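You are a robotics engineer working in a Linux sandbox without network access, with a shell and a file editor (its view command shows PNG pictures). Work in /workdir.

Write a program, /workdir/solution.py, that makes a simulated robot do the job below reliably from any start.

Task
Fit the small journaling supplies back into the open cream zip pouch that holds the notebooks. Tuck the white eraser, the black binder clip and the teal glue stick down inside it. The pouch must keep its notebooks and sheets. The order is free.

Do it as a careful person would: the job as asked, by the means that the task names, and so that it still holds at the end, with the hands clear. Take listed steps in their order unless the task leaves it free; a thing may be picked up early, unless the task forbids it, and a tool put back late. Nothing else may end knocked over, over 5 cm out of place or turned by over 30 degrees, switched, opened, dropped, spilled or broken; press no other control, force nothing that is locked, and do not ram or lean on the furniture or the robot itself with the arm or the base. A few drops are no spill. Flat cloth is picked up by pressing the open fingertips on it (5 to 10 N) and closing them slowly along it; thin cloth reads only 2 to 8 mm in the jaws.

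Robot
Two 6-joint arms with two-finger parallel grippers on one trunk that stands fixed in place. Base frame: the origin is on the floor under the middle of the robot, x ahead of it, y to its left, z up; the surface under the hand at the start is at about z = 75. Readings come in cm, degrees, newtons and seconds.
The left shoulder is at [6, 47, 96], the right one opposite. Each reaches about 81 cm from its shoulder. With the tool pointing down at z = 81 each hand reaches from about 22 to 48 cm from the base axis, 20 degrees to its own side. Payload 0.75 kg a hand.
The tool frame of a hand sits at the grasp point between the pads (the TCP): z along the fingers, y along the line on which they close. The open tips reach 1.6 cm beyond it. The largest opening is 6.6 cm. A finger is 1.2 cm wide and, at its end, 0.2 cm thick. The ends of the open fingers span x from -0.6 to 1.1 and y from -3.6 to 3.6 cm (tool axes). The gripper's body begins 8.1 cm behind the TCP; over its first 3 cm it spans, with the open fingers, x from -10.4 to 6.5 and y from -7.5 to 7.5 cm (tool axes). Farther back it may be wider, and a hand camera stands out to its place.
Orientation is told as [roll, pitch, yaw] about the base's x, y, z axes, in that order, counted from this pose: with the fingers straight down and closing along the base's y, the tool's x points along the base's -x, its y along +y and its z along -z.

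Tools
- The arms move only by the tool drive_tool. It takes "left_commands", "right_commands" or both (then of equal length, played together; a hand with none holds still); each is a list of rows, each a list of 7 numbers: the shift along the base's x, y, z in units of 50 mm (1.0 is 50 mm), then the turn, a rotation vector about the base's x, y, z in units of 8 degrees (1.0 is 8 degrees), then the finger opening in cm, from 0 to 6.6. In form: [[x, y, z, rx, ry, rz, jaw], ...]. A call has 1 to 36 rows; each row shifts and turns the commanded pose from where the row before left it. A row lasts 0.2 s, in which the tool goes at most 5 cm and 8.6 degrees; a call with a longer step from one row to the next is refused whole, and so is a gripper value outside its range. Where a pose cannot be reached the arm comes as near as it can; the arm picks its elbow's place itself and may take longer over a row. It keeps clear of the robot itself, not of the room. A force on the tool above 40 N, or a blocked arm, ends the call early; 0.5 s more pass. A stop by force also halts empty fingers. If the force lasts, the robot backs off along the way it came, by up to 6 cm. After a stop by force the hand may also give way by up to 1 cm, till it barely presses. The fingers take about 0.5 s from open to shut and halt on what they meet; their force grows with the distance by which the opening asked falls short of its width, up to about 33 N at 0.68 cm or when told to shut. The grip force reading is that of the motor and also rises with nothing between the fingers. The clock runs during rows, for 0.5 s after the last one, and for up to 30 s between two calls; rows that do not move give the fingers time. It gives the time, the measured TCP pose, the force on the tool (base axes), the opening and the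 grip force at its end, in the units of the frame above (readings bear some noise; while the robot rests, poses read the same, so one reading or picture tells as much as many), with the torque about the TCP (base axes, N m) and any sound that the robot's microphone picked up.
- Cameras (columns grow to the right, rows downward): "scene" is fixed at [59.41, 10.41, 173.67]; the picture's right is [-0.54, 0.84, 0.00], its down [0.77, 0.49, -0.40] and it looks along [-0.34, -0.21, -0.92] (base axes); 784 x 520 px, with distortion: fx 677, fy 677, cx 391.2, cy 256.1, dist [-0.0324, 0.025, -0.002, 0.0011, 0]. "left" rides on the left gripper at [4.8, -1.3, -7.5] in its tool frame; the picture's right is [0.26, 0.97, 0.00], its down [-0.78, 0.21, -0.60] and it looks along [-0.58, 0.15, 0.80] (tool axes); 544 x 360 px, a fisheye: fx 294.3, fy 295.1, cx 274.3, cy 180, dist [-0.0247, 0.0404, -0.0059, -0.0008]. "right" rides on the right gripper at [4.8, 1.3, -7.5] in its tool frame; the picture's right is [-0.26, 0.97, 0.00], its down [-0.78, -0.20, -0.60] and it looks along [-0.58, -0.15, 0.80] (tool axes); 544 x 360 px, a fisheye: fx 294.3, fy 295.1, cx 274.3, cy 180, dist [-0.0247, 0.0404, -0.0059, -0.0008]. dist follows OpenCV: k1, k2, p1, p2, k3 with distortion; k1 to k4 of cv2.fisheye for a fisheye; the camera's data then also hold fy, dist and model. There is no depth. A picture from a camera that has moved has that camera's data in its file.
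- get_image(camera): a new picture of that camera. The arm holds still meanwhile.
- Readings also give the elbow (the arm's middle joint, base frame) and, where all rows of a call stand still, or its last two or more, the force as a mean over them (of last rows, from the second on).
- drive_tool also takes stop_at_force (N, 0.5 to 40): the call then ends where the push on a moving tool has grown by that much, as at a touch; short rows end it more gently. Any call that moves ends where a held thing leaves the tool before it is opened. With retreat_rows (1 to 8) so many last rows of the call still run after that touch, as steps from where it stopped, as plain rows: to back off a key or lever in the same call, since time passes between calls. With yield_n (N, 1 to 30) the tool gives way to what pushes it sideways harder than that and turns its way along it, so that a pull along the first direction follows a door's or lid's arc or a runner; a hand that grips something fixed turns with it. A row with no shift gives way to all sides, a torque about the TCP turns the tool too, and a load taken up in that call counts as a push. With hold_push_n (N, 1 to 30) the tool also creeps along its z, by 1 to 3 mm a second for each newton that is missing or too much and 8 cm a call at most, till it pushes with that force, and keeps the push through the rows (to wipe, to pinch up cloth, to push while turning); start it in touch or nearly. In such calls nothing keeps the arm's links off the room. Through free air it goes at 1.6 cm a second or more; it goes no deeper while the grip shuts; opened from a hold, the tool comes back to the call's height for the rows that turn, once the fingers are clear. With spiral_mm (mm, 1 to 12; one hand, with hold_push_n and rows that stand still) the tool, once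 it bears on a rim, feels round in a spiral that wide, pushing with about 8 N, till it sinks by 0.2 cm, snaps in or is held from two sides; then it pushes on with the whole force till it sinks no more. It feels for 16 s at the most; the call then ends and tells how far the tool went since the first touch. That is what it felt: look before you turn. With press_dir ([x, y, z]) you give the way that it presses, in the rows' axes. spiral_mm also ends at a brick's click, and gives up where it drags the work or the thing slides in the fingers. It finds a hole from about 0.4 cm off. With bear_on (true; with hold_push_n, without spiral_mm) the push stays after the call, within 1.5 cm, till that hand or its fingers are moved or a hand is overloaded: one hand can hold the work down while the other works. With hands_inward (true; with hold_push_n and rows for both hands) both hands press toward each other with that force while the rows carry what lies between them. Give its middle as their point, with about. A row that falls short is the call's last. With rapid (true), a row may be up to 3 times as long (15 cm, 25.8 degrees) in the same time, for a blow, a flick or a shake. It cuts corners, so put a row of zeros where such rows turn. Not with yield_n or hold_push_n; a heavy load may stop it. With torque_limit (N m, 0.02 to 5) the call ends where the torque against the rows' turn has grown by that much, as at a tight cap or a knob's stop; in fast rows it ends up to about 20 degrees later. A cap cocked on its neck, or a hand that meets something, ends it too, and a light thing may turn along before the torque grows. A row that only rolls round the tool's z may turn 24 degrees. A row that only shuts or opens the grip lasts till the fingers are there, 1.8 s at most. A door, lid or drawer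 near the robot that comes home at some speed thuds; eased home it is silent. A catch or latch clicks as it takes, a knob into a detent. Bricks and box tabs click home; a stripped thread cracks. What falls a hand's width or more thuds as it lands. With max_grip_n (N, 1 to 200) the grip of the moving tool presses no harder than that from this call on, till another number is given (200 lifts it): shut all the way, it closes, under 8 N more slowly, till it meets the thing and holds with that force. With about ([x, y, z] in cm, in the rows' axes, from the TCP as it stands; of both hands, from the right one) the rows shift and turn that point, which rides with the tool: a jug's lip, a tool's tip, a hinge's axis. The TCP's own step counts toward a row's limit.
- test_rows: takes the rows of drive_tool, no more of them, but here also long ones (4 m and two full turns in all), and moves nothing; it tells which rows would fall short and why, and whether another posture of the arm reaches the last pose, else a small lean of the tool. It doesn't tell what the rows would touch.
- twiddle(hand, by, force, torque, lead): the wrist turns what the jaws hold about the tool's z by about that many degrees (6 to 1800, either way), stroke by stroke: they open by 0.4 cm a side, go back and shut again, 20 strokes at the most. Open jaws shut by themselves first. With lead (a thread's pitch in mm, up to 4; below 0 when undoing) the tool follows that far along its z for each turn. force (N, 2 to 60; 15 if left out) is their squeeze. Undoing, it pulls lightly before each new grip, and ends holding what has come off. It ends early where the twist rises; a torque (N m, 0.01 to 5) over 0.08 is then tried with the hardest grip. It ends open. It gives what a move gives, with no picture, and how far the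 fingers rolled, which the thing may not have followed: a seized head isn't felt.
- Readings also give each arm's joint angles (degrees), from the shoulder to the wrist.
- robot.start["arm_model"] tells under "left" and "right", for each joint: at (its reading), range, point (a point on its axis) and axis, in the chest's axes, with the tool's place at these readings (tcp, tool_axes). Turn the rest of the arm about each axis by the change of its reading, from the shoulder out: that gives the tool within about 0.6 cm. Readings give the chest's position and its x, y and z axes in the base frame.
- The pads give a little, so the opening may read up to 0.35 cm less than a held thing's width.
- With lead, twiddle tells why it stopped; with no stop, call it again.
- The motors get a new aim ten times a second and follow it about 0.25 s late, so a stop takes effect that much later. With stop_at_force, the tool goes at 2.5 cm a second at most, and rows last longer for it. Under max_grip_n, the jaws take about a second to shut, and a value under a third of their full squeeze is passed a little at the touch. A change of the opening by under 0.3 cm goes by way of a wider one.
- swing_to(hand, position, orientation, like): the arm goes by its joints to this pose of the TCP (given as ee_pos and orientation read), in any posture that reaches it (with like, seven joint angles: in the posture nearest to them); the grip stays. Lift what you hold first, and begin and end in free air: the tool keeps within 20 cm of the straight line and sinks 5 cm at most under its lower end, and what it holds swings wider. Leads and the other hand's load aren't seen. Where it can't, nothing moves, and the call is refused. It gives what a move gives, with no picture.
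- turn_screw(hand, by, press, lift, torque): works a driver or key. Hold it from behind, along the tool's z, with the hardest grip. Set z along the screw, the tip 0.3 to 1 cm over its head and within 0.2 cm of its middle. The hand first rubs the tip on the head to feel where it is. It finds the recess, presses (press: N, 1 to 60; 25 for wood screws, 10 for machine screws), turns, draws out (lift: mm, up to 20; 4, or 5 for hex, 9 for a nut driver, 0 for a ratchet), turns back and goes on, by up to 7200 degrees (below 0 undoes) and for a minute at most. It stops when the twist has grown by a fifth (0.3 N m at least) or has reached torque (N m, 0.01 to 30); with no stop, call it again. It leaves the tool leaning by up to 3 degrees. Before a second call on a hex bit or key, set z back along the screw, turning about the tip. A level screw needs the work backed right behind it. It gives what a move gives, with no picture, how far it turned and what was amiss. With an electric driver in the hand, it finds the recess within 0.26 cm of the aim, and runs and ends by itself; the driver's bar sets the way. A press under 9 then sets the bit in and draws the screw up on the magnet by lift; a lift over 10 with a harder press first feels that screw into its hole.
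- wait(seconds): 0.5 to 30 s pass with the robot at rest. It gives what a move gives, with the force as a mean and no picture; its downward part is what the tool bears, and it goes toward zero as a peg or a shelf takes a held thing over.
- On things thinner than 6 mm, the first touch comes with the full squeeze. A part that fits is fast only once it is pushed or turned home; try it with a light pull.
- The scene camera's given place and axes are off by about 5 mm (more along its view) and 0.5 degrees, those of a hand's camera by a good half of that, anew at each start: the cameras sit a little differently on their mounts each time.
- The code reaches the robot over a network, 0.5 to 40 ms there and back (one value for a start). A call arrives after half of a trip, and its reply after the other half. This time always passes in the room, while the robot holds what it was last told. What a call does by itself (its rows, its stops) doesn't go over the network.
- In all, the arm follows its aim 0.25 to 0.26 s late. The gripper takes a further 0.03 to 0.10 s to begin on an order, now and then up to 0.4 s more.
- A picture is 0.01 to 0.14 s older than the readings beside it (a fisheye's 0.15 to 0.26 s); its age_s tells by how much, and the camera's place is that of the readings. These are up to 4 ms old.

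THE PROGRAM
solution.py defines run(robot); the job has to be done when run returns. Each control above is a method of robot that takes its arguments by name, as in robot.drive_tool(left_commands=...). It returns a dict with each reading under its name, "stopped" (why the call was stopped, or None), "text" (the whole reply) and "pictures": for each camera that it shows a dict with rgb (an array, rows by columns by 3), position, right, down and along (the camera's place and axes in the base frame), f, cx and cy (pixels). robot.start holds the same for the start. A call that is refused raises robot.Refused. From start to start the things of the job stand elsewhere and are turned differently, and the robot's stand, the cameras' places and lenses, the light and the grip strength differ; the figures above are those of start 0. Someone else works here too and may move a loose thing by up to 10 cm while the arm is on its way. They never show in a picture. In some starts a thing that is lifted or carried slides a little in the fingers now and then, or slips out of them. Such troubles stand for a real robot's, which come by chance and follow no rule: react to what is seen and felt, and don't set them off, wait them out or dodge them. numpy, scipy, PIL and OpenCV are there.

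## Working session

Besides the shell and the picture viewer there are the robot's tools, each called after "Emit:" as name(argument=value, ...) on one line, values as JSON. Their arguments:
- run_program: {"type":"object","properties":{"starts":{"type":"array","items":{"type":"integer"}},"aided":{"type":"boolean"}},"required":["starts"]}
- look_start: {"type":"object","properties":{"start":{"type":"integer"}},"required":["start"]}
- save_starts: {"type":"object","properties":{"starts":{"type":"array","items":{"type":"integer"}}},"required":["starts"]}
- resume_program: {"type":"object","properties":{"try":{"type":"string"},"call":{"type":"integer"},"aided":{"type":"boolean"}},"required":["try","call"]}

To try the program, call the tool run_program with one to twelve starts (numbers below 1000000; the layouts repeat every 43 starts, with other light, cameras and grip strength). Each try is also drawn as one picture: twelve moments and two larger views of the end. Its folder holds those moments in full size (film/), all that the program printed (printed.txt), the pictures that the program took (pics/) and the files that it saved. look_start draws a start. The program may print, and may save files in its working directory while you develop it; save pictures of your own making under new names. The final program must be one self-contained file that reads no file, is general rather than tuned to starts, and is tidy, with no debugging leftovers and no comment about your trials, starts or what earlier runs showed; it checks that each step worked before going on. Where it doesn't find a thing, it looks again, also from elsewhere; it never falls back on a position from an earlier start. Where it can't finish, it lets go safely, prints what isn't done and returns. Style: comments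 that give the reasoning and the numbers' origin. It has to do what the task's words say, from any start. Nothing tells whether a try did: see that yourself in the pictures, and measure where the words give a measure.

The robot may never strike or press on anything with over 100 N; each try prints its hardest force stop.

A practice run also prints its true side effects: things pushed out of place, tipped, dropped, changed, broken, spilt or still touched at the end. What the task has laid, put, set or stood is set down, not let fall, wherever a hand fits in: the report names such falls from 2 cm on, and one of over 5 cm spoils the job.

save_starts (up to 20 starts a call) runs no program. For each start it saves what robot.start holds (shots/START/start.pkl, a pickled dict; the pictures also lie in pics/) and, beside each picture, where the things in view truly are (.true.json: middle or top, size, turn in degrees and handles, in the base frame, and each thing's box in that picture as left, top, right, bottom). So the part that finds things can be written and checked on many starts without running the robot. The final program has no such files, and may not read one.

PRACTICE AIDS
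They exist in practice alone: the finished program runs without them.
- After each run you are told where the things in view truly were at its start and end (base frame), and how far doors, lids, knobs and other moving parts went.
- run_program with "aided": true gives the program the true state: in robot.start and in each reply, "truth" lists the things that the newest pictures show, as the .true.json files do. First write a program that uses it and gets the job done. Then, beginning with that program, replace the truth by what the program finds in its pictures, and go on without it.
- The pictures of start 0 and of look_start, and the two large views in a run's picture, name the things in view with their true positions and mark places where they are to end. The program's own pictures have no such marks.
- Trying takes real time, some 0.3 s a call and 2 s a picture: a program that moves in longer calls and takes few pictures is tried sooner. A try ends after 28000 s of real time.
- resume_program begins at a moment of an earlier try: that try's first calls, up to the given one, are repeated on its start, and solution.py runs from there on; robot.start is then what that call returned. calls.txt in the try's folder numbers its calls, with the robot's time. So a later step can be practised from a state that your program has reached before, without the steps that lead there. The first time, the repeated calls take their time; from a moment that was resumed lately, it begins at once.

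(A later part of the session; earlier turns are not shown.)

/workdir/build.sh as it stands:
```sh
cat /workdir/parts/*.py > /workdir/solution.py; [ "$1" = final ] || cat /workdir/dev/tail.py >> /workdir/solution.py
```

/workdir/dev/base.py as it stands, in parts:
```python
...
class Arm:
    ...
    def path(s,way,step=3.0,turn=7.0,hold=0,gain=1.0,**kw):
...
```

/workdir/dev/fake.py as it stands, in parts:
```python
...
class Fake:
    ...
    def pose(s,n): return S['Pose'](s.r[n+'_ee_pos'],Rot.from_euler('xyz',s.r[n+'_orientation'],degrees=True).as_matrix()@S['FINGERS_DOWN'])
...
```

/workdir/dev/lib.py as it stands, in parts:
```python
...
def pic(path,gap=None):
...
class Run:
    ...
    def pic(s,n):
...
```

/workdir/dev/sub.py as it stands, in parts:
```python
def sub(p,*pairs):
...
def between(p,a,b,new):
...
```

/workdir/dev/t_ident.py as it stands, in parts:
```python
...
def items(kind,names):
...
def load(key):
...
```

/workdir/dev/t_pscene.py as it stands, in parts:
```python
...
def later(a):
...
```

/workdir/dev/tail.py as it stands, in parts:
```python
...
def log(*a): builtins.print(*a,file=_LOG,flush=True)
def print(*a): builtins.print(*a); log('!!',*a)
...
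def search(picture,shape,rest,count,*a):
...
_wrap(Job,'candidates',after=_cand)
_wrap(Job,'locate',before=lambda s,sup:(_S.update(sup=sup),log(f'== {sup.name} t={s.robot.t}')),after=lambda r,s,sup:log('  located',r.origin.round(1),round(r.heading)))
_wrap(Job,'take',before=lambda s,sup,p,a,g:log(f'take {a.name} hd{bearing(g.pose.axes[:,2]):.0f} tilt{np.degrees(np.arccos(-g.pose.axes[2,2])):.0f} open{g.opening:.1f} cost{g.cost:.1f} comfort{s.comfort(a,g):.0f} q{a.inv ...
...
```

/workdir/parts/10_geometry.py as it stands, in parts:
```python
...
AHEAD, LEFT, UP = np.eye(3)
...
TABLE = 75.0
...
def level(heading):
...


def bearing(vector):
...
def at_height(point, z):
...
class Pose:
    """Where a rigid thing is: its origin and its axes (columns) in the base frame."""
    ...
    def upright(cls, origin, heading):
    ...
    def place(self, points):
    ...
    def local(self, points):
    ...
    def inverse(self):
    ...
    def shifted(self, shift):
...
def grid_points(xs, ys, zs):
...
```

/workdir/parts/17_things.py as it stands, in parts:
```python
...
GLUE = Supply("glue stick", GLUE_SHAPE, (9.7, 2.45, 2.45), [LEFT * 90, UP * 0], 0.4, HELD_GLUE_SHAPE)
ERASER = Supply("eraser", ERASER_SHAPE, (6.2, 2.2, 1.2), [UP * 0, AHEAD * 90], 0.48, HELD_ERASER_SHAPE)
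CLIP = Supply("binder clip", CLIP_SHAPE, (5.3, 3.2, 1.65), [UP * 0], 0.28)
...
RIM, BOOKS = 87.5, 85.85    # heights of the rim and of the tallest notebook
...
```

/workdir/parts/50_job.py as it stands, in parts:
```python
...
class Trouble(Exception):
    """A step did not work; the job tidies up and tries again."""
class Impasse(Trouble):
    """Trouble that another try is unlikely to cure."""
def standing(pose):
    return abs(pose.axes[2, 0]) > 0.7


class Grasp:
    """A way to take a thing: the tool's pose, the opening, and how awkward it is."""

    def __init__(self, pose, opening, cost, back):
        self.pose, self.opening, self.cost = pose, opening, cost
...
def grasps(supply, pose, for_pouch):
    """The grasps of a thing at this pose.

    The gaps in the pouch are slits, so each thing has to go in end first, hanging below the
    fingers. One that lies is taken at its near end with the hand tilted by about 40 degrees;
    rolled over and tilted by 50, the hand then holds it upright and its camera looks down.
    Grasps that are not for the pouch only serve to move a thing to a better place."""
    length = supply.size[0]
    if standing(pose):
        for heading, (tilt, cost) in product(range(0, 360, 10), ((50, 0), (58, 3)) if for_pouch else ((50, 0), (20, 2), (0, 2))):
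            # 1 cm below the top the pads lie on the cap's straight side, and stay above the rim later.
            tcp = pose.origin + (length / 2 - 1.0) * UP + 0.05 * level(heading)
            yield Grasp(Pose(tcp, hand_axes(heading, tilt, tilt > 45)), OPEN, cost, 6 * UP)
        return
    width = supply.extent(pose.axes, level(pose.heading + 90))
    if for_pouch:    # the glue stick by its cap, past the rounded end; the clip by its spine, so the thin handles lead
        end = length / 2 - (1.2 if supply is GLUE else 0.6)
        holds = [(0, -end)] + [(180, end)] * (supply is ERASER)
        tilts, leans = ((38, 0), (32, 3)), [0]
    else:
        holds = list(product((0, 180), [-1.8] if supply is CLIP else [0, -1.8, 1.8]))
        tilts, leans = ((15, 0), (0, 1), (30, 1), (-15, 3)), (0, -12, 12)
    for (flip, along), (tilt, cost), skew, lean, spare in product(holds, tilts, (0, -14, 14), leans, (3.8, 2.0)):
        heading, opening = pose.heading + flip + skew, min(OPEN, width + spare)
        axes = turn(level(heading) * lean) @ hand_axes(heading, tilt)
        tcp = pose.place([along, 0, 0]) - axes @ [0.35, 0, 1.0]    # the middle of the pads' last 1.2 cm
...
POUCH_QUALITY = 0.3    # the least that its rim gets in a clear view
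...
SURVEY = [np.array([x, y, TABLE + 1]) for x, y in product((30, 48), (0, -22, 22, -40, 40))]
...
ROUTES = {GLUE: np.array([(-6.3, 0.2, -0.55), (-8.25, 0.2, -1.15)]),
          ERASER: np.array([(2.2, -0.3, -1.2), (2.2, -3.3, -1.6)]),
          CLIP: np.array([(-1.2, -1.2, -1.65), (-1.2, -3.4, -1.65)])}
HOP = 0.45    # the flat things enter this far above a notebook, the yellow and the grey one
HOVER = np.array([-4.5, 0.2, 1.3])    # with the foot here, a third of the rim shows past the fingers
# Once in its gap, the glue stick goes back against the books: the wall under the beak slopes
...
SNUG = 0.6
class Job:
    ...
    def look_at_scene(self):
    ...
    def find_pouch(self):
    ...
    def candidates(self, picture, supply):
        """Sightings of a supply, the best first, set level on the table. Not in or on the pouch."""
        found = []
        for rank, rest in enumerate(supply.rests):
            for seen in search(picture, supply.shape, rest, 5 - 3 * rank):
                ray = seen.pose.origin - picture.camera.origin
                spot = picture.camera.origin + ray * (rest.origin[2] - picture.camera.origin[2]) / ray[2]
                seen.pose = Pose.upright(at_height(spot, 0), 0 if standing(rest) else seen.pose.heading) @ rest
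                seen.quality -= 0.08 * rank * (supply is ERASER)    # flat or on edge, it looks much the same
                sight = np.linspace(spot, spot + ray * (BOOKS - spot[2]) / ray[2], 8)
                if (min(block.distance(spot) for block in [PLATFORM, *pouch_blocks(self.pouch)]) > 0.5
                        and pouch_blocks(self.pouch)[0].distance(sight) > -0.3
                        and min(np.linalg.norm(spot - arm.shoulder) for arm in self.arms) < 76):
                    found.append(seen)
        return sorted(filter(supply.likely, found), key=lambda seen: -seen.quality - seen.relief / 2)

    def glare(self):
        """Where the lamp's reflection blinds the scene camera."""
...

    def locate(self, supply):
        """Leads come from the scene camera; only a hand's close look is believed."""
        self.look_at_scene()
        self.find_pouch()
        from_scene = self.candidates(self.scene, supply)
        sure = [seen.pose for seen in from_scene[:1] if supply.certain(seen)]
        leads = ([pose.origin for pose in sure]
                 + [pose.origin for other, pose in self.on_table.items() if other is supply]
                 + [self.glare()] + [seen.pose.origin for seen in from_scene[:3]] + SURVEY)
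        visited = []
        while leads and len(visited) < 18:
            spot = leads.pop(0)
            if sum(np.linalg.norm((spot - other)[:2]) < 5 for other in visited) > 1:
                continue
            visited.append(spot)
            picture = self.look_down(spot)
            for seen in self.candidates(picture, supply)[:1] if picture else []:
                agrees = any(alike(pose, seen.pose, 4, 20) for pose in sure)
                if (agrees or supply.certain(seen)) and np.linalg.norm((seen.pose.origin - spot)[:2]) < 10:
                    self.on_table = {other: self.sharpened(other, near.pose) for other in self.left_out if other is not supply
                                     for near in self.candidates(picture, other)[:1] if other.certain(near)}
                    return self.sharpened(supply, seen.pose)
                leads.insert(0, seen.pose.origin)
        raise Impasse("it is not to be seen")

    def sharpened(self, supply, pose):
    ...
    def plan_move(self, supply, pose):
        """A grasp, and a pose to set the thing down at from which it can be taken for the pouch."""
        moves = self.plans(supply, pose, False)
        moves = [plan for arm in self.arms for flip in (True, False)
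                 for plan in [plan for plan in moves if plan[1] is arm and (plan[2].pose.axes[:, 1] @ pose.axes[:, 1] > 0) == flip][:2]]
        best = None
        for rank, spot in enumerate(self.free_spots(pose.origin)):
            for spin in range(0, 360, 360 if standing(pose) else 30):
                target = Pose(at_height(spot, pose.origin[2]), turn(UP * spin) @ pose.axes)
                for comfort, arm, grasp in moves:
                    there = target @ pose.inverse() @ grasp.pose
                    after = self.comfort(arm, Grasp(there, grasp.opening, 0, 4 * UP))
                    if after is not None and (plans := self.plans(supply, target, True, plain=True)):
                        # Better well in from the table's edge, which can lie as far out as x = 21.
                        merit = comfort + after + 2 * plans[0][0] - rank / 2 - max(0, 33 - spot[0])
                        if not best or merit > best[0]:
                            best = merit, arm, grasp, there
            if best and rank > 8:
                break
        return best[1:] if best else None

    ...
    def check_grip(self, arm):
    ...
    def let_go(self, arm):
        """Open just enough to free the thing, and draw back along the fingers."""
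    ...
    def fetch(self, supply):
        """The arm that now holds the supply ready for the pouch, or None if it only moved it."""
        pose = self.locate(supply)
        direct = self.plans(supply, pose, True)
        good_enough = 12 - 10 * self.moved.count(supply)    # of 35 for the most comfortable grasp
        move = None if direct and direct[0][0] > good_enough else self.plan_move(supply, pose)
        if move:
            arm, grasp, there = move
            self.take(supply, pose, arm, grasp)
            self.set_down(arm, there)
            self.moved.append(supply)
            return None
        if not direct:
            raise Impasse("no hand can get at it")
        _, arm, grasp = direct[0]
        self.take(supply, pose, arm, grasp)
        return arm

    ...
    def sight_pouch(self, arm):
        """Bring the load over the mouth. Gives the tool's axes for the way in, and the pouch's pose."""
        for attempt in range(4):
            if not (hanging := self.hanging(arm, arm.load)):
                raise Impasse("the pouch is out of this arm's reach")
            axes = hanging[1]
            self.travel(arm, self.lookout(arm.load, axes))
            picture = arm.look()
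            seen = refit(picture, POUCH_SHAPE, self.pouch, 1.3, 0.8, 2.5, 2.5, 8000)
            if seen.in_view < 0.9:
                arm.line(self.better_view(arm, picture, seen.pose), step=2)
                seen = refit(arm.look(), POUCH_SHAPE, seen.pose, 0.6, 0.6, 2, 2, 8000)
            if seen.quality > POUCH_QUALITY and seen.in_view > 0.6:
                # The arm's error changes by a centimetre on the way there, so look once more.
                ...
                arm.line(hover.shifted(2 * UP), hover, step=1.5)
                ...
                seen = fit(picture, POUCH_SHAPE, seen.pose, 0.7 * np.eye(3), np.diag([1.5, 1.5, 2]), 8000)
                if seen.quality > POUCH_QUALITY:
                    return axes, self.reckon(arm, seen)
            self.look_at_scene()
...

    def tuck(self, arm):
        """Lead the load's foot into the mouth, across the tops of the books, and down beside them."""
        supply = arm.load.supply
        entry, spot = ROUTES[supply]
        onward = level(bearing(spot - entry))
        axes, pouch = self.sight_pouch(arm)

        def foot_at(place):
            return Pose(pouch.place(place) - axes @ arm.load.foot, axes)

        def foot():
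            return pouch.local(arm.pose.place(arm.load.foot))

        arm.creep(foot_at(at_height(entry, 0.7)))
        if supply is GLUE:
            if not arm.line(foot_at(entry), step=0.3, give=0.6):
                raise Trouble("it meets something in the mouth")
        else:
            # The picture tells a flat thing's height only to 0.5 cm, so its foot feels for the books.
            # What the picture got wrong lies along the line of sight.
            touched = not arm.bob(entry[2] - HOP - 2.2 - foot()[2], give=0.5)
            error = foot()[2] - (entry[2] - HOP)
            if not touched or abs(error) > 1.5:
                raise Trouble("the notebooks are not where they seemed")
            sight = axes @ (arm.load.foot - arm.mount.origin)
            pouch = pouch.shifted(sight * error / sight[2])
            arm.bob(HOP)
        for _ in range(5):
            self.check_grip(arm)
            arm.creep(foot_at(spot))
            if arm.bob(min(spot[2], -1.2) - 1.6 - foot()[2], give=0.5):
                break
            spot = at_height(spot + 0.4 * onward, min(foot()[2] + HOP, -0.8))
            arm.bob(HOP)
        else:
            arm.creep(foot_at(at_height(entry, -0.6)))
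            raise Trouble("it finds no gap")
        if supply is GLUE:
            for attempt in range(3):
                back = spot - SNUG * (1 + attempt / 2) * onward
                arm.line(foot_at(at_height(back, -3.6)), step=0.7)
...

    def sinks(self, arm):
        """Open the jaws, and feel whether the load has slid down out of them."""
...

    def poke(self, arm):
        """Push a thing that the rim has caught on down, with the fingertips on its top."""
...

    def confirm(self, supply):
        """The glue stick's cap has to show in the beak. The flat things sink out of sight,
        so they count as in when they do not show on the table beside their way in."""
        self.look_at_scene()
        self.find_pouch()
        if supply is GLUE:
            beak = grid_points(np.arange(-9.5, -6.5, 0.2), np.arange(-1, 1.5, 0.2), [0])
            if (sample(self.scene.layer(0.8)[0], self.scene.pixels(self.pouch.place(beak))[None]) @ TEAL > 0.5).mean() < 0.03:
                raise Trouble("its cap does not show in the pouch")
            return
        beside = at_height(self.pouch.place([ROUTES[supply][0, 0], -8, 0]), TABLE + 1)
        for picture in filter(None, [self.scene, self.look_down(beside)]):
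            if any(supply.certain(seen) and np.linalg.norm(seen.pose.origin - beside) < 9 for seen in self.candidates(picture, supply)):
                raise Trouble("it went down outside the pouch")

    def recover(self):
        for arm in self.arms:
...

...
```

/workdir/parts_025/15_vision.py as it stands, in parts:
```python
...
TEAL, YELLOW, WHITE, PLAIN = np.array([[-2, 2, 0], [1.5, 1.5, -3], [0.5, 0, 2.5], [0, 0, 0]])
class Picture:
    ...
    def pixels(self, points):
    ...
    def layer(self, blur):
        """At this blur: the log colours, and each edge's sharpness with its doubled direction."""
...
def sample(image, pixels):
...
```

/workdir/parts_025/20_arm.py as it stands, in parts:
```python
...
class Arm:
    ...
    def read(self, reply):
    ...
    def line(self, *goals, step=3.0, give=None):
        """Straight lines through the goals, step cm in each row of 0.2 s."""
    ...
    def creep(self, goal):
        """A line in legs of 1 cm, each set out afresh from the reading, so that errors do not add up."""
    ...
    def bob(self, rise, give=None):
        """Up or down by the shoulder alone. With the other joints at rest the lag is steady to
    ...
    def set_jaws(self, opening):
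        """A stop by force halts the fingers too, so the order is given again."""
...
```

View /workdir/view/m.png

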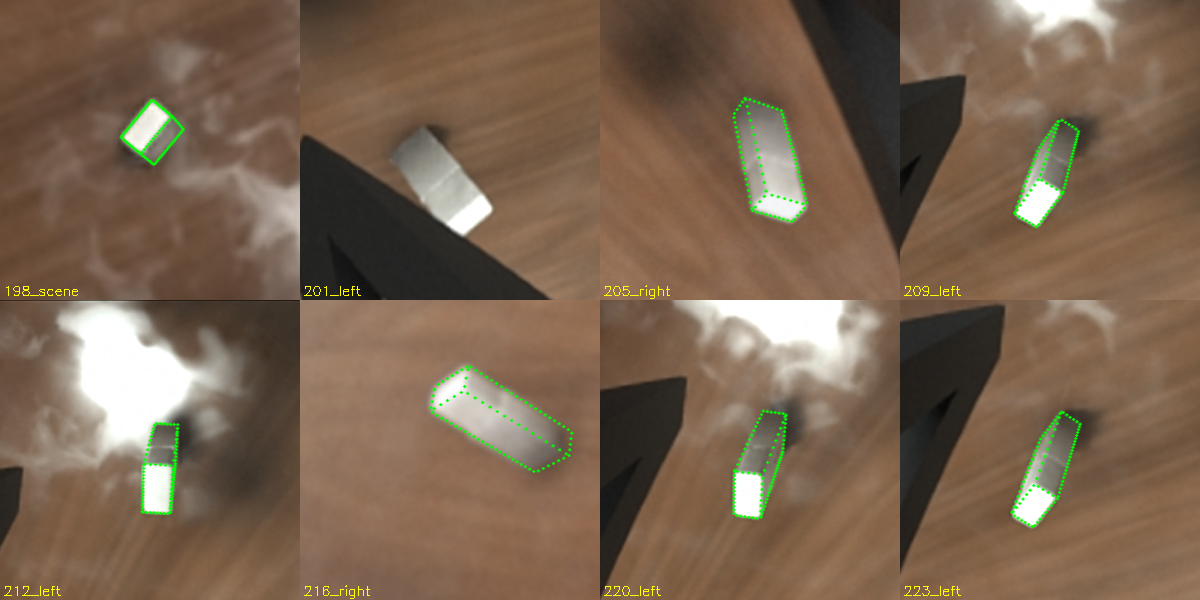

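```bash
cd /workdir && cp -r parts parts_026 && cat > /tmp/ed.py <<'E'
exec(open('/workdir/dev/sub.py').read())
sub('parts/17_things.py',("[UP * 0, AHEAD * 90], 0.48","[UP * 0, AHEAD * 90, LEFT * 90], 0.48"))
sub('parts/50_job.py',
('''    return abs(pose.axes[2, 0]) > 0.7

''','''    return abs(pose.axes[2, 0]) > 0.7


def same_all_round(supply, pose):
    return supply is GLUE and standing(pose)

'''),
('''        for heading, (tilt, cost) in product(range(0, 360, 10), ((50, 0), (58, 3)) if for_pouch else ((50, 0), (20, 2), (0, 2))):
            # 1 cm below the top the pads lie on the cap's straight side, and stay above the rim later.
''','''        headings = range(0, 360, 10) if supply is GLUE else bearing(pose.axes[:, 1]) + np.array([76, 90, 104, 256, 270, 284])
        # Tilted by 58 degrees, the hand reaches farther but hangs 4.3 cm below the pads.
        tilts = [(50, 0)] + ([(58, 3)] * (supply is GLUE) if for_pouch else [(20, 2), (0, 2)])
        for heading, (tilt, cost) in product(headings, tilts):
            # 1 cm below the top the pads lie on the cap's straight side, and stay above the rim later.
'''),
('''        end = length / 2 - (1.2 if supply is GLUE else 0.6)
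''','''        end = length / 2 - (0.6 if supply is CLIP else 1.25)    # any nearer the end, a long thing works its way out
'''),
('''          CLIP: np.array([(-1.2, -1.2, -1.65), (-1.2, -3.4, -1.65)])}
HOP = 0.45    # the flat things enter this far above a notebook, the yellow and the grey one
''','''          CLIP: np.array([(-1.2, -0.3, -1.4), (-1.2, -2.8, -1.6)])}
HOP = 0.45    # the flat things cross the notebooks this far above them
'''),
('''search(picture, supply.shape, rest, 5 - 3 * rank):''','''search(picture, supply.shape, rest, 2 if rank else 5):'''),
('''                seen.pose = Pose.upright(at_height(spot, 0), 0 if standing(rest) else seen.pose.heading) @ rest
                seen.quality -= 0.08 * rank * (supply is ERASER)    # flat or on edge, it looks much the same
''','''                spin = 0 if same_all_round(supply, rest) else (seen.pose @ rest.inverse()).heading
                seen.pose = Pose.upright(at_height(spot, 0), spin) @ rest
                seen.quality -= 0.08 * (supply is ERASER and rank == 1)    # flat or on edge, it looks much the same
'''),
('''    def locate(self, supply):
        """Leads come from the scene camera; only a hand's close look is believed."""
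''','''    def locate(self, supply, only_near=None):
        """The supply's pose on the table, or None. only_near is a place in the pouch's frame.

        Leads come from the scene camera; only a hand's close look is believed."""
'''),
('''        leads = ([pose.origin for pose in sure]
                 + [pose.origin for other, pose in self.on_table.items() if other is supply]
                 + [self.glare()] + [seen.pose.origin for seen in from_scene[:3]] + SURVEY)
''','''        leads = [pose.origin for pose in sure]
        if only_near:
            leads.append(self.pouch.place(only_near))
        else:
            leads += [pose.origin for other, pose in self.on_table.items() if other is supply]
            leads += [self.glare(), *(seen.pose.origin for seen in from_scene[:3]), *SURVEY]
'''),
('''                leads.insert(0, seen.pose.origin)
        raise Impasse("it is not to be seen")
''','''                leads.insert(0, seen.pose.origin)
        return None
'''),
('''range(0, 360, 360 if standing(pose) else 30)''','''range(0, 360, 360 if same_all_round(supply, pose) else 30)'''),
('''        pose = self.locate(supply)
        direct''','''        if not (pose := self.locate(supply)):
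            raise Impasse("it is not to be seen")
        direct'''),
('''                if seen.quality > POUCH_QUALITY:
                    return axes''','''                # Quality is marked down where under 30 % shows; a flat load hides the sharpest part.
                if seen.quality > POUCH_QUALITY * np.clip(seen.in_view / 0.3, 0.5, 1) * (1.1 if arm.load.supply is GLUE else 0.7):
                    return axes'''),
)
between('parts/50_job.py','    def tuck(self, arm):','    def sinks(self, arm):','''    def tuck(self, arm):
        """Lead the load's foot into the mouth, across the tops of the books, and down beside them."""
        supply = arm.load.supply
        entry, spot = ROUTES[supply]
        onward = level(bearing(spot - entry))
        axes, pouch = self.sight_pouch(arm)

        def foot_at(place):
            return Pose(pouch.place(place) - axes @ arm.load.foot, axes)

        def foot():
            return pouch.local(arm.pose.place(arm.load.foot))

        arm.creep(foot_at(at_height(entry, 0.7)))
        if supply is GLUE:
            if not arm.line(foot_at(entry), step=0.3, give=0.6):
                raise Trouble("it meets something in the mouth")
        else:
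            # The picture tells a flat thing's height only to 0.5 cm, so its foot feels for the books.
            # What the picture got wrong lies along the line of sight.
            touched = not arm.bob(entry[2] - HOP - 2.4 - foot()[2], give=0.5)
            error = foot()[2] - (entry[2] - HOP)
            if not touched or abs(error) > 1.9:
                raise Trouble("the notebooks are not where they seemed")
            sight = axes @ (arm.load.foot - arm.mount.origin)
            pouch = pouch.shifted(sight * error / sight[2])
            arm.bob(HOP)
        for _ in range(5):
            self.check_grip(arm)
            arm.creep(foot_at(spot))
            if arm.bob(min(spot[2], -1.2) - 1.6 - foot()[2], give=0.5):
                break
            spot = at_height(spot + 0.4 * onward, min(foot()[2] + HOP, -0.8))
            arm.bob(HOP)
        else:
            arm.creep(foot_at(at_height(entry, -0.6)))
            raise Trouble("it finds no gap")
        hang = (axes @ arm.load.foot)[2]
        if supply is GLUE:
            for attempt in range(3):
                back = spot - SNUG * (1 + attempt / 2) * onward
                arm.line(foot_at(at_height(back, min(-3.6, foot()[2]))), step=0.7)
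                arm.line(foot_at(at_height(back, 0.5 - 0.3 * attempt + hang)), step=0.6, give=1.1)
                if foot()[2] > -5:    # less than half in, it would fall over
                    raise Trouble("it meets something in the gap")
                if self.sinks(arm):
                    break
                arm.set_jaws(0)
        else:
            arm.line(foot_at(at_height(spot, -0.5 + hang)), step=0.4, give=0.9)
            # The clip's thick body often stays wedged at the rim, and would turn aside if the jaws felt for it.
            if supply is CLIP or not self.sinks(arm):
                self.poke(arm)
        self.let_go(arm)

''')
between('parts/50_job.py','    def confirm(self, supply):','    def recover(self):','''    def confirm(self, supply):
        """The glue stick's cap has to show in the beak. The flat things sink out of sight,
        so they count as in when they do not show on the table, nor beside their way in."""
        if supply is GLUE:
            self.look_at_scene()
            self.find_pouch()
            beak = grid_points(np.arange(-9.5, -6.5, 0.2), np.arange(-1, 1.5, 0.2), [0])
            if (sample(self.scene.layer(0.8)[0], self.scene.pixels(self.pouch.place(beak))[None]) @ TEAL > 0.5).mean() < 0.03:
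                raise Trouble("its cap does not show in the pouch")
        elif self.locate(supply, only_near=(ROUTES[supply][0, 0], -8, TABLE + 1 - RIM)):
            raise Trouble("it went down outside the pouch")

''')
sub('dev/tail.py',("before=lambda s,sup:(_S.update(sup=sup),log(f'== {sup.name} t={s.robot.t}')),after=lambda r,s,sup:log('  located',r.origin.round(1),round(r.heading)))",
 "before=lambda s,sup,**k:(_S.update(sup=sup),log(f'{\"  confirm\" if k else \"==\"} {sup.name} t={s.robot.t}')),after=lambda r,s,sup,**k:r and log('  located',r.origin.round(1),round(r.heading)))"))
E
python /tmp/ed.py && sh build.sh && python -c "import solution"
cat > /tmp/st2.py <<'E'
exec(open('/workdir/dev/lib.py').read())
import os
class J(Job):
    def __init__(s): s.arms=[type('A',(),dict(shoulder=np.array([6,y,96.])))() for y in (47,-47)]
j=J(); n=0; bad=0; t0=time.time()
for d in sorted(glob.glob('/workdir/runs/026_*')):
    run=Run(os.path.basename(d)); ks=sorted({r['pic'] for r in run.R if r['kind']=='search' and r['name']=='eraser'})
    for k in ks[int(sys.argv[1])::2][:9]:
        r=run.pics[k]; t=r['truth'].get('eraser'); j.pouch=Pose(*r['pouch']) if r['pouch'] else None
        if j.pouch is None: continue
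        c=j.candidates(run.pic(k),ERASER); n+=1
        st=[s for s in c if standing(s.pose)]
        if st: print(run.name,k,t and t['centre'],[(s.pose.origin.round().tolist(),round(float(s.quality),2),round(float(s.relief),2)) for s in c[:3]])
print(n,time.time()-t0)
E
(OMP_NUM_THREADS=1 python /tmp/st2.py 0 > /tmp/o0 &  OMP_NUM_THREADS=1 python /tmp/st2.py 1 > /tmp/o1; wait); cat /tmp/o0 /tmp/o1
```

```text
026_start29 260_right [32.9, -11.4, 75.6] [([31.0, -11.0, 76.0], 0.53, 0.7), ([31.0, -11.0, 78.0], 0.38, 0.17)]
026_start30 209_left [31.0, 14.5, 78.1] [([32.0, 14.0, 78.0], 0.53, 0.4), ([33.0, 13.0, 76.0], 0.37, 0.14)]
026_start30 216_right [31.0, 14.5, 78.1] [([32.0, 11.0, 78.0], 0.41, 0.6), ([34.0, 18.0, 76.0], 0.43, 0.21)]
53 106.46824431419373
026_start29 111_left [32.9, -11.4, 75.6] [([39.0, 1.0, 78.0], 0.47, 0.15)]
026_start30 205_right [31.0, 14.5, 78.1] [([31.0, 16.0, 78.0], 0.57, 0.84), ([32.0, 18.0, 76.0], 0.4, 0.33)]
026_start38 168_right [45.7, -8.3, 75.6] [([46.0, -9.0, 76.0], 0.64, 0.81), ([46.0, -9.0, 78.0], 0.43, 0.24)]
50 98.69698238372803
```

Emit:
run_program(starts=[34,37,39,40,44,48,69,71], aided=true)

```text
start 34: the program ran to its end; ended at 381 s after 315 calls; force stops 0; side effects: none; picture: runs/027_start34/film.png
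truly, at the start (base frame, cm): glue stick middle [39.8, 21.0, 79.8], turned 19.0 degrees; canvas zip pouch middle [57.1, -5.5, 80.8]; eraser middle [37.2, 14.0, 75.6], turned 176.0 degrees; binder clip middle [24.5, -17.0, 75.8], turned 147.0 degrees; kraft card middle [56.6, -8.2, 80.7], its own corners [[52.2, -7.8, 75.1], [61.1, -8.9, 75.1], [61.1, -8.5, 86.3], [52.2, -7.4, 86.3]], 12% lying open; grey notebook middle [57.0, -7.0, 80.2], turned 83.0 degrees; grey notebook cover middle [57.1, -6.2, 80.3], turned to -0.0 degrees (shut 0.0, open 180.0); yellow notebook middle [57.7, -5.6, 80.8], turned 82.0 degrees; yellow notebook cover middle [57.8, -4.9, 80.7], turned to 0.0 degrees (shut 0.0, open 180.0); white memo book middle [57.9, -4.0, 80.3], turned -90.0 degrees; white memo book cover middle [58.0, -3.3, 80.4], turned to -0.0 degrees (shut 0.0, open 180.0); black sticker album middle [57.9, -3.1, 79.9], turned -97.0 degrees; black sticker album cover middle [57.9, -2.8, 80.0], turned to -0.0 degrees (shut 0.0, open 180.0); pen middle [46.0, -32.1, 76.0], turned -142.0 degrees; pink sticker book cover middle [49.4, -28.4, 75.5], turned to -0.0 degrees (shut 0.0, open 180.0); pink sticker book middle [49.3, -28.3, 75.2], turned -45.0 degrees
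truly, at the end (base frame, cm): glue stick middle [49.1, -4.6, 80.8], turned -51.0 degrees; canvas zip pouch middle [57.2, -5.8, 80.6]; eraser middle [61.3, -9.0, 78.1], turned -8.0 degrees; binder clip middle [56.1, -8.7, 77.4], turned 174.0 degrees
truly, parts that move: grey notebook cover turns from 0 (shut) to 180 (open) degrees: -0 at the start, -0 to -0 on the way, -0 at the end; yellow notebook cover turns from 0 (shut) to 180 (open) degrees: 0 at the start, 0 to 0.1 on the way, -0 at the end; white memo book cover turns from 0 (shut) to 180 (open) degrees: -0 at the start, -0 to -0 on the way, -0 at the end; black sticker album cover turns from 0 (shut) to 180 (open) degrees: -0 at the start, -0 to -0 on the way, -0 at the end; pink sticker book cover turns from 0 (shut) to 180 (open) degrees: -0 at the start, -0 to -0 on the way, -0 at the end; zip pull turns from 0 (shut) to 25 (open) degrees: -5.5 at the start, -5.5 to 25 on the way, 25 at the end; lobster clasp turns from 0 (shut) to 110 (open) degrees: -1.4 at the start, -26.6 to -1.4 on the way, -19.8 at the end; key ring turns from 0 (shut) to 120 (open) degrees: -3.5 at the start, -34.6 to -3.5 on the way, -32.9 at the end
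All three are in the pouch.

start 37: the program ran to its end; ended at 344 s after 298 calls; force stops 0; side effects: none; picture: runs/027_start37/film.png
truly, at the start (base frame, cm): glue stick middle [57.6, 13.2, 79.8], turned -160.0 degrees; canvas zip pouch middle [62.1, -5.5, 80.8]; eraser middle [39.5, -1.3, 75.6], turned -93.0 degrees; binder clip middle [38.2, -23.4, 75.8], turned -36.0 degrees; pen middle [51.0, -32.1, 76.0], turned -142.0 degrees; pink sticker book cover middle [54.4, -28.4, 75.5], turned to -0.0 degrees (shut 0.0, open 180.0); mesh pen pouch middle [53.2, -33.5, 76.5]; pink sticker book middle [54.3, -28.3, 75.2], turned -45.0 degrees; brush pen middle [53.7, -32.7, 76.1], turned 43.0 degrees; highlighter middle [55.9, -33.7, 76.5], turned 43.0 degrees; sticker sheet middle [61.3, -7.9, 80.7], its own corners [[55.5, -7.3, 75.1], [67.0, -8.9, 75.1], [67.1, -8.5, 86.2], [55.6, -7.0, 86.2]], 10% lying open; kraft card middle [61.6, -8.2, 80.7], its own corners [[57.2, -7.8, 75.1], [66.1, -8.9, 75.1], [66.1, -8.5, 86.3], [57.2, -7.4, 86.3]], 12% lying open; sticker sheet middle [61.3, -7.8, 80.5], its own corners [[55.2, -7.1, 75.1], [67.3, -8.7, 75.1], [67.4, -8.5, 85.9], [55.3, -6.9, 85.9]], 10% lying open; pen middle [56.2, -36.0, 76.1], turned -137.0 degrees; grey notebook middle [62.0, -7.0, 80.2], turned 83.0 degrees; grey notebook cover middle [62.2, -6.2, 80.3], turned to -0.0 degrees (shut 0.0, open 180.0)
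truly, at the end (base frame, cm): glue stick middle [54.2, -5.0, 81.0], turned 140.0 degrees; canvas zip pouch middle [62.3, -6.0, 80.6]; eraser middle [66.5, -8.9, 78.6], turned -7.0 degrees; binder clip middle [59.6, -8.6, 77.8], turned 174.0 degrees
truly, parts that move: pink sticker book cover turns from 0 (shut) to 180 (open) degrees: -0 at the start, -0 to -0 on the way, -0 at the end; grey notebook cover turns from 0 (shut) to 180 (open) degrees: -0 at the start, -0 to -0 on the way, -0 at the end; black sticker album cover turns from 0 (shut) to 180 (open) degrees: -0 at the start, -0 to -0 on the way, -0 at the end; white memo book cover turns from 0 (shut) to 180 (open) degrees: -0 at the start, -0 to -0 on the way, -0 at the end; yellow notebook cover turns from 0 (shut) to 180 (open) degrees: 0 at the start, 0 to 0 on the way, -0 at the end; zip pull turns from 0 (shut) to 25 (open) degrees: -5.5 at the start, -5.5 to 25 on the way, 25 at the end; key ring turns from 0 (shut) to 120 (open) degrees: -3.5 at the start, -28.4 to -3.3 on the way, -25.3 at the end; lobster clasp turns from 0 (shut) to 110 (open) degrees: -19.6 at the start, -20.6 to -17.1 on the way, -18.7 at the end
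All three are in the pouch.

start 39: the program ran to its end; ended at 418 s after 332 calls; force stops 0; side effects: none; picture: runs/027_start39/film.png
truly, at the start (base frame, cm): glue stick middle [43.3, 26.3, 79.8], turned -136.0 degrees; canvas zip pouch middle [62.1, -0.5, 80.8]; eraser middle [39.8, 4.2, 75.6], turned -177.0 degrees; binder clip middle [45.2, -7.6, 75.8], turned 86.0 degrees; sticker sheet middle [61.3, -3.0, 80.7], its own corners [[55.5, -2.3, 75.1], [67.0, -3.9, 75.1], [67.1, -3.5, 86.2], [55.6, -2.0, 86.2]], 10% lying open; sticker sheet middle [61.3, -2.8, 80.5], its own corners [[55.2, -2.1, 75.1], [67.3, -3.7, 75.1], [67.4, -3.5, 85.9], [55.3, -1.9, 85.9]], 10% lying open; kraft card middle [61.6, -3.2, 80.7], its own corners [[57.2, -2.8, 75.1], [66.1, -3.9, 75.1], [66.1, -3.5, 86.3], [57.2, -2.4, 86.3]], 12% lying open; pen middle [51.0, -27.1, 76.0], turned -142.0 degrees; grey notebook middle [62.0, -2.0, 80.2], turned 83.0 degrees; grey notebook cover middle [62.2, -1.2, 80.3], turned to -0.0 degrees (shut 0.0, open 180.0); yellow notebook middle [62.7, -0.6, 80.8], turned 82.0 degrees; pink sticker book cover middle [54.4, -23.4, 75.5], turned to -0.0 degrees (shut 0.0, open 180.0); yellow notebook cover middle [62.8, 0.1, 80.7], turned to 0.0 degrees (shut 0.0, open 180.0); pink sticker book middle [54.3, -23.3, 75.2], turned -45.0 degrees; white memo book middle [62.9, 1.0, 80.3], turned -90.0 degrees; white memo book cover middle [63.0, 1.7, 80.4], turned to -0.0 degrees (shut 0.0, open 180.0)
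truly, at the end (base frame, cm): glue stick middle [54.2, 0.0, 80.9], turned 144.0 degrees; canvas zip pouch middle [62.3, -1.0, 80.6]; binder clip middle [60.3, -3.5, 82.2], turned 173.0 degrees
truly, parts that move: grey notebook cover turns from 0 (shut) to 180 (open) degrees: -0 at the start, -0 to -0 on the way, -0 at the end; pink sticker book cover turns from 0 (shut) to 180 (open) degrees: -0 at the start, -0 to -0 on the way, -0 at the end; yellow notebook cover turns from 0 (shut) to 180 (open) degrees: 0 at the start, 0 to 0 on the way, -0 at the end; white memo book cover turns from 0 (shut) to 180 (open) degrees: -0 at the start, -0 to -0 on the way, -0 at the end; zip pull turns from 0 (shut) to 25 (open) degrees: -5.5 at the start, -5.5 to 25 on the way, 25 at the end; key ring turns from 0 (shut) to 120 (open) degrees: -3.5 at the start, -31.7 to -2.4 on the way, -25 at the end; lobster clasp turns from 0 (shut) to 110 (open) degrees: -1.4 at the start, -25.7 to -1.4 on the way, -25.7 at the end; chain link turns from 0 (shut) to 110 (open) degrees: -19.1 at the start, -19.1 to -19.1 on the way, -19.1 at the end
All three are in the pouch.

start 40: the program ran to its end; ended at 460 s after 338 calls; force stops 0; side effects: none; picture: runs/027_start40/film.png
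truly, at the start (base frame, cm): glue stick middle [23.6, 10.3, 79.8], turned 41.0 degrees; canvas zip pouch middle [67.1, -5.5, 80.8]; eraser middle [34.0, 3.1, 75.6], turned -118.0 degrees; binder clip middle [34.2, -25.4, 75.8], turned 65.0 degrees; pen middle [56.0, -32.1, 76.0], turned -142.0 degrees; mesh pen pouch middle [58.2, -33.5, 76.5]; pink sticker book cover middle [59.4, -28.4, 75.5], turned to -0.0 degrees (shut 0.0, open 180.0); pink sticker book middle [59.3, -28.3, 75.2], turned -45.0 degrees; brush pen middle [58.7, -32.7, 76.1], turned 43.0 degrees; highlighter middle [60.9, -33.7, 76.5], turned 43.0 degrees; pen middle [61.2, -36.0, 76.1], turned -137.0 degrees; grey notebook middle [67.0, -7.0, 80.2], turned 83.0 degrees; grey notebook cover middle [67.2, -6.2, 80.3], turned to -0.0 degrees (shut 0.0, open 180.0); page flag dispenser middle [64.4, -33.3, 75.3], turned -45.0 degrees; yellow notebook middle [67.7, -5.6, 80.8], turned 82.0 degrees; yellow notebook cover middle [67.8, -4.9, 80.7], turned to 0.0 degrees (shut 0.0, open 180.0)
truly, at the end (base frame, cm): glue stick middle [59.2, -4.7, 80.8], turned -51.0 degrees; canvas zip pouch middle [67.2, -5.9, 80.6]; eraser middle [67.7, -8.5, 78.9], turned -48.0 degrees; binder clip middle [64.1, -8.3, 77.8], turned 172.0 degrees
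truly, parts that move: pink sticker book cover turns from 0 (shut) to 180 (open) degrees: -0 at the start, -0 to -0 on the way, -0 at the end; grey notebook cover turns from 0 (shut) to 180 (open) degrees: -0 at the start, -0 to -0 on the way, -0 at the end; yellow notebook cover turns from 0 (shut) to 180 (open) degrees: 0 at the start, 0 to 0 on the way, -0 at the end; zip pull turns from 0 (shut) to 25 (open) degrees: -5.5 at the start, -5.5 to 25 on the way, 25 at the end; key ring turns from 0 (shut) to 120 (open) degrees: -3.5 at the start, -29.4 to -3.5 on the way, -29.3 at the end; lobster clasp turns from 0 (shut) to 110 (open) degrees: -1.4 at the start, -22.2 to -1.4 on the way, -22.2 at the end; chain link turns from 0 (shut) to 110 (open) degrees: 0.3 at the start, -12 to 0.3 on the way, -12 at the end; white memo book cover turns from 0 (shut) to 180 (open) degrees: -0 at the start, -0 to -0 on the way, -0 at the end
All three are in the pouch.

start 44: the program ran to its end; ended at 712 s after 394 calls; force stops 0; side effects: eraser is still touched; eraser was dropped, not set down; picture: runs/027_start44/film.png
truly, at the start (base frame, cm): glue stick middle [31.9, 11.5, 79.8], turned -37.0 degrees; canvas zip pouch middle [67.1, -5.5, 80.8]; eraser middle [22.1, 4.1, 75.6], turned -95.0 degrees; binder clip middle [39.3, -12.8, 75.8], turned 17.0 degrees; pen middle [56.0, -32.1, 76.0], turned -142.0 degrees; pink sticker book cover middle [59.4, -28.4, 75.5], turned to -0.0 degrees (shut 0.0, open 180.0); pink sticker book middle [59.3, -28.3, 75.2], turned -45.0 degrees; mesh pen pouch middle [58.2, -33.5, 76.5]; brush pen middle [58.7, -32.7, 76.1], turned 43.0 degrees; sticker sheet middle [66.3, -8.0, 80.7], its own corners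 [[60.5, -7.3, 75.1], [72.0, -8.9, 75.1], [72.1, -8.5, 86.2], [60.6, -7.0, 86.2]], 10% lying open; sticker sheet middle [66.3, -7.8, 80.5], its own corners [[60.2, -7.1, 75.1], [72.3, -8.7, 75.1], [72.4, -8.5, 85.9], [60.3, -6.9, 85.9]], 10% lying open; kraft card middle [66.6, -8.2, 80.7], its own corners [[62.2, -7.8, 75.1], [71.1, -8.9, 75.1], [71.1, -8.5, 86.3], [62.2, -7.4, 86.3]], 12% lying open; grey notebook middle [67.0, -7.0, 80.2], turned 83.0 degrees
truly, at the end (base frame, cm): glue stick middle [58.7, -5.1, 80.8], turned -51.0 degrees; canvas zip pouch middle [66.8, -5.9, 80.6]; binder clip middle [64.0, -8.4, 77.8], turned 173.0 degrees
truly, parts that move: pink sticker book cover turns from 0 (shut) to 180 (open) degrees: -0 at the start, -0 to -0 on the way, -0 at the end; white memo book cover turns from 0 (shut) to 180 (open) degrees: -0 at the start, -0 to -0 on the way, -0 at the end; yellow notebook cover turns from 0 (shut) to 180 (open) degrees: 0 at the start, 0 to 0 on the way, -0 at the end; grey notebook cover turns from 0 (shut) to 180 (open) degrees: -0 at the start, -0 to -0 on the way, -0 at the end; zip pull turns from 0 (shut) to 25 (open) degrees: -5.5 at the start, -5.5 to 25 on the way, 25 at the end; key ring turns from 0 (shut) to 120 (open) degrees: -3.5 at the start, -28.6 to -3.5 on the way, -28.6 at the end; lobster clasp turns from 0 (shut) to 110 (open) degrees: -1.4 at the start, -17.2 to -1.4 on the way, -17.2 at the end; black sticker album cover turns from 0 (shut) to 180 (open) degrees: -0 at the start, -0 to -0 on the way, -0 at the end
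eraser: it slipped out of the fingers
eraser: it is not to be seen
eraser: it is not to be seen
eraser: it is not to be seen
eraser: it is not to be seen
Not in the pouch: eraser.

start 48: the program ran to its end; ended at 417 s after 314 calls; force stops 0; side effects: none; picture: runs/027_start48/film.png
truly, at the start (base frame, cm): glue stick middle [44.6, 7.0, 79.8], turned -7.0 degrees; canvas zip pouch middle [67.1, -15.5, 80.8]; eraser middle [40.4, -6.0, 75.6], turned 68.0 degrees; binder clip middle [25.3, -25.8, 75.8], turned 146.0 degrees; sticker sheet middle [66.3, -17.9, 80.7], its own corners [[60.5, -17.3, 75.1], [72.0, -18.9, 75.1], [72.1, -18.5, 86.2], [60.6, -17.0, 86.2]], 10% lying open; sticker sheet middle [66.3, -17.8, 80.5], its own corners [[60.2, -17.1, 75.1], [72.3, -18.7, 75.1], [72.4, -18.5, 85.9], [60.3, -16.9, 85.9]], 10% lying open; kraft card middle [66.6, -18.2, 80.7], its own corners [[62.2, -17.8, 75.1], [71.1, -18.9, 75.1], [71.1, -18.5, 86.3], [62.2, -17.4, 86.3]], 12% lying open; pen middle [56.0, -42.1, 76.0], turned -142.0 degrees; grey notebook middle [67.0, -17.0, 80.2], turned 83.0 degrees; pink sticker book cover middle [59.4, -38.4, 75.5], turned to -0.0 degrees (shut 0.0, open 180.0); grey notebook cover middle [67.2, -16.2, 80.3], turned to -0.0 degrees (shut 0.0, open 180.0); pink sticker book middle [59.3, -38.3, 75.2], turned -45.0 degrees
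truly, at the end (base frame, cm): glue stick middle [58.8, -14.5, 80.8], turned 26.0 degrees; canvas zip pouch middle [66.9, -15.8, 80.6]; eraser middle [67.2, -18.4, 79.3], turned 19.0 degrees; binder clip middle [62.6, -18.2, 77.8], turned 172.0 degrees
truly, parts that move: pink sticker book cover turns from 0 (shut) to 180 (open) degrees: -0 at the start, -0 to -0 on the way, -0 at the end; grey notebook cover turns from 0 (shut) to 180 (open) degrees: -0 at the start, -0 to -0 on the way, -0 at the end; white memo book cover turns from 0 (shut) to 180 (open) degrees: -0 at the start, -0 to -0 on the way, -0 at the end; yellow notebook cover turns from 0 (shut) to 180 (open) degrees: 0 at the start, 0 to 0 on the way, -0 at the end; zip pull turns from 0 (shut) to 25 (open) degrees: -5.5 at the start, -5.5 to 25 on the way, 25 at the end; lobster clasp turns from 0 (shut) to 110 (open) degrees: -1.4 at the start, -18.1 to -1.4 on the way, -15.9 at the end; key ring turns from 0 (shut) to 120 (open) degrees: -3.5 at the start, -29.2 to -3.5 on the way, -25.4 at the end; swivel eye turns from 0 (shut) to 175 (open) degrees: 3.2 at the start, 3.2 to 3.2 on the way, 3.2 at the end
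eraser: it is no longer where it was
All three are in the pouch.

start 69: the program ran to its end; ended at 492 s after 362 calls; force stops 0; side effects: none; picture: runs/027_start69/film.png
truly, at the start (base frame, cm): glue stick middle [36.1, 26.6, 79.8], turned -1.0 degrees; canvas zip pouch middle [58.4, 29.4, 80.8]; eraser middle [32.5, 1.8, 75.6], turned -135.0 degrees; binder clip middle [57.2, -16.8, 75.8], turned 76.0 degrees; white memo book cover middle [57.5, 31.6, 80.4], turned to -0.0 degrees (shut 0.0, open 180.0); yellow notebook cover middle [58.5, 30.3, 80.7], turned to 0.0 degrees (shut 0.0, open 180.0); sticker sheet middle [59.6, 27.1, 80.7], its own corners [[55.0, 23.5, 75.1], [64.3, 30.5, 75.1], [64.0, 30.8, 86.2], [54.8, 23.8, 86.2]], 10% lying open; sticker sheet middle [59.5, 27.2, 80.5], its own corners [[54.7, 23.4, 75.1], [64.4, 30.8, 75.1], [64.2, 31.0, 85.9], [54.5, 23.6, 85.9]], 10% lying open; white memo book middle [57.9, 31.1, 80.3], turned -45.0 degrees; black sticker album cover middle [57.1, 31.9, 80.0], turned to -0.0 degrees (shut 0.0, open 180.0); black sticker album middle [57.2, 31.7, 79.9], turned -52.0 degrees; grey notebook cover middle [58.9, 29.0, 80.3], turned to -0.0 degrees (shut 0.0, open 180.0); kraft card middle [60.0, 27.2, 80.7], its own corners [[56.6, 24.3, 75.1], [63.6, 29.8, 75.1], [63.4, 30.2, 86.3], [56.3, 24.7, 86.3]], 12% lying open; yellow notebook middle [58.9, 29.8, 80.8], turned 127.0 degrees; grey notebook middle [59.4, 28.3, 80.2], turned 128.0 degrees; zip pull middle [66.3, 34.0, 87.7], turned to -5.5 degrees (shut 0.0, open 25.0)
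truly, at the end (base frame, cm): glue stick middle [51.7, 24.5, 80.8], turned 0.0 degrees; canvas zip pouch middle [58.4, 29.2, 80.6]; binder clip middle [59.0, 26.0, 82.0], turned 37.0 degrees
truly, parts that move: white memo book cover turns from 0 (shut) to 180 (open) degrees: -0 at the start, -0 to -0 on the way, -0 at the end; yellow notebook cover turns from 0 (shut) to 180 (open) degrees: 0 at the start, 0 to 0 on the way, -0 at the end; black sticker album cover turns from 0 (shut) to 180 (open) degrees: -0 at the start, -0 to -0 on the way, -0 at the end; grey notebook cover turns from 0 (shut) to 180 (open) degrees: -0 at the start, -0 to -0 on the way, -0 at the end; zip pull turns from 0 (shut) to 25 (open) degrees: -5.5 at the start, -5.5 to 25 on the way, 25 at the end; pink sticker book cover turns from 0 (shut) to 180 (open) degrees: -0 at the start, -0 to -0 on the way, -0 at the end; key ring turns from 0 (shut) to 120 (open) degrees: -3.5 at the start, -28.2 to -3.5 on the way, -27.3 at the end; lobster clasp turns from 0 (shut) to 110 (open) degrees: -16.3 at the start, -18.7 to -12.5 on the way, -12.5 at the end
eraser: it is no longer where it was
eraser: it is no longer where it was
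binder clip: it is no longer where it was
All three are in the pouch.

start 71: the program ran to its end; ended at 443 s after 362 calls; force stops 1, the hardest at 40 N; side effects: none; picture: runs/027_start71/film.png
truly, at the start (base frame, cm): glue stick middle [44.3, 38.4, 79.8], turned -56.0 degrees; canvas zip pouch middle [57.1, 4.5, 80.8]; eraser middle [24.3, 8.4, 75.6], turned -148.0 degrees; binder clip middle [37.3, -3.4, 75.8], turned 101.0 degrees; chipboard card middle [55.0, 58.0, 75.1], turned -86.0 degrees; sticker sheet middle [56.3, 2.0, 80.7], its own corners [[50.5, 2.7, 75.1], [62.0, 1.1, 75.1], [62.1, 1.5, 86.2], [50.6, 3.0, 86.2]], 10% lying open; sticker sheet middle [56.3, 2.2, 80.5], its own corners [[50.2, 2.9, 75.1], [62.3, 1.3, 75.1], [62.4, 1.5, 85.9], [50.3, 3.1, 85.9]], 10% lying open; kraft card middle [56.6, 1.8, 80.7], its own corners [[52.2, 2.2, 75.1], [61.1, 1.1, 75.1], [61.1, 1.5, 86.3], [52.2, 2.6, 86.3]], 12% lying open; pen middle [46.0, -22.1, 76.0], turned -142.0 degrees; pink sticker book cover middle [49.4, -18.4, 75.5], turned to -0.0 degrees (shut 0.0, open 180.0); grey notebook middle [57.0, 3.0, 80.2], turned 83.0 degrees; pink sticker book middle [49.3, -18.3, 75.2], turned -45.0 degrees; grey notebook cover middle [57.2, 3.8, 80.3], turned to -0.0 degrees (shut 0.0, open 180.0); paper scrap middle [64.9, 19.6, 75.0], its own corners [[64.2, 20.0, 75.0], [65.3, 18.8, 75.0], [65.6, 19.2, 75.0], [64.6, 20.4, 75.0]], 100% lying open; mesh pen pouch middle [48.2, -23.5, 76.5]; white memo book cover middle [58.0, 6.7, 80.4], turned to -0.0 degrees (shut 0.0, open 180.0)
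truly, at the end (base frame, cm): glue stick middle [49.0, 5.2, 81.0], turned -113.0 degrees; canvas zip pouch middle [57.1, 4.3, 80.6]; binder clip middle [54.0, 2.2, 80.6], turned -9.0 degrees
truly, parts that move: pink sticker book cover turns from 0 (shut) to 180 (open) degrees: -0 at the start, -0 to -0 on the way, -0 at the end; grey notebook cover turns from 0 (shut) to 180 (open) degrees: -0 at the start, -0 to -0 on the way, -0 at the end; white memo book cover turns from 0 (shut) to 180 (open) degrees: -0 at the start, -0 to -0 on the way, -0 at the end; yellow notebook cover turns from 0 (shut) to 180 (open) degrees: 0 at the start, 0 to 0 on the way, -0 at the end; zip pull turns from 0 (shut) to 25 (open) degrees: -5.5 at the start, -5.7 to 25 on the way, 25 at the end; key ring turns from 0 (shut) to 120 (open) degrees: -3.5 at the start, -25.5 to -3.5 on the way, -21.8 at the end; lobster clasp turns from 0 (shut) to 110 (open) degrees: -15.9 at the start, -17.9 to -14.7 on the way, -15.5 at the end; black sticker album cover turns from 0 (shut) to 180 (open) degrees: -0 at the start, -0 to -0 on the way, -0 at the end
glue stick: it slipped out of the fingers
All three are in the pouch.
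```

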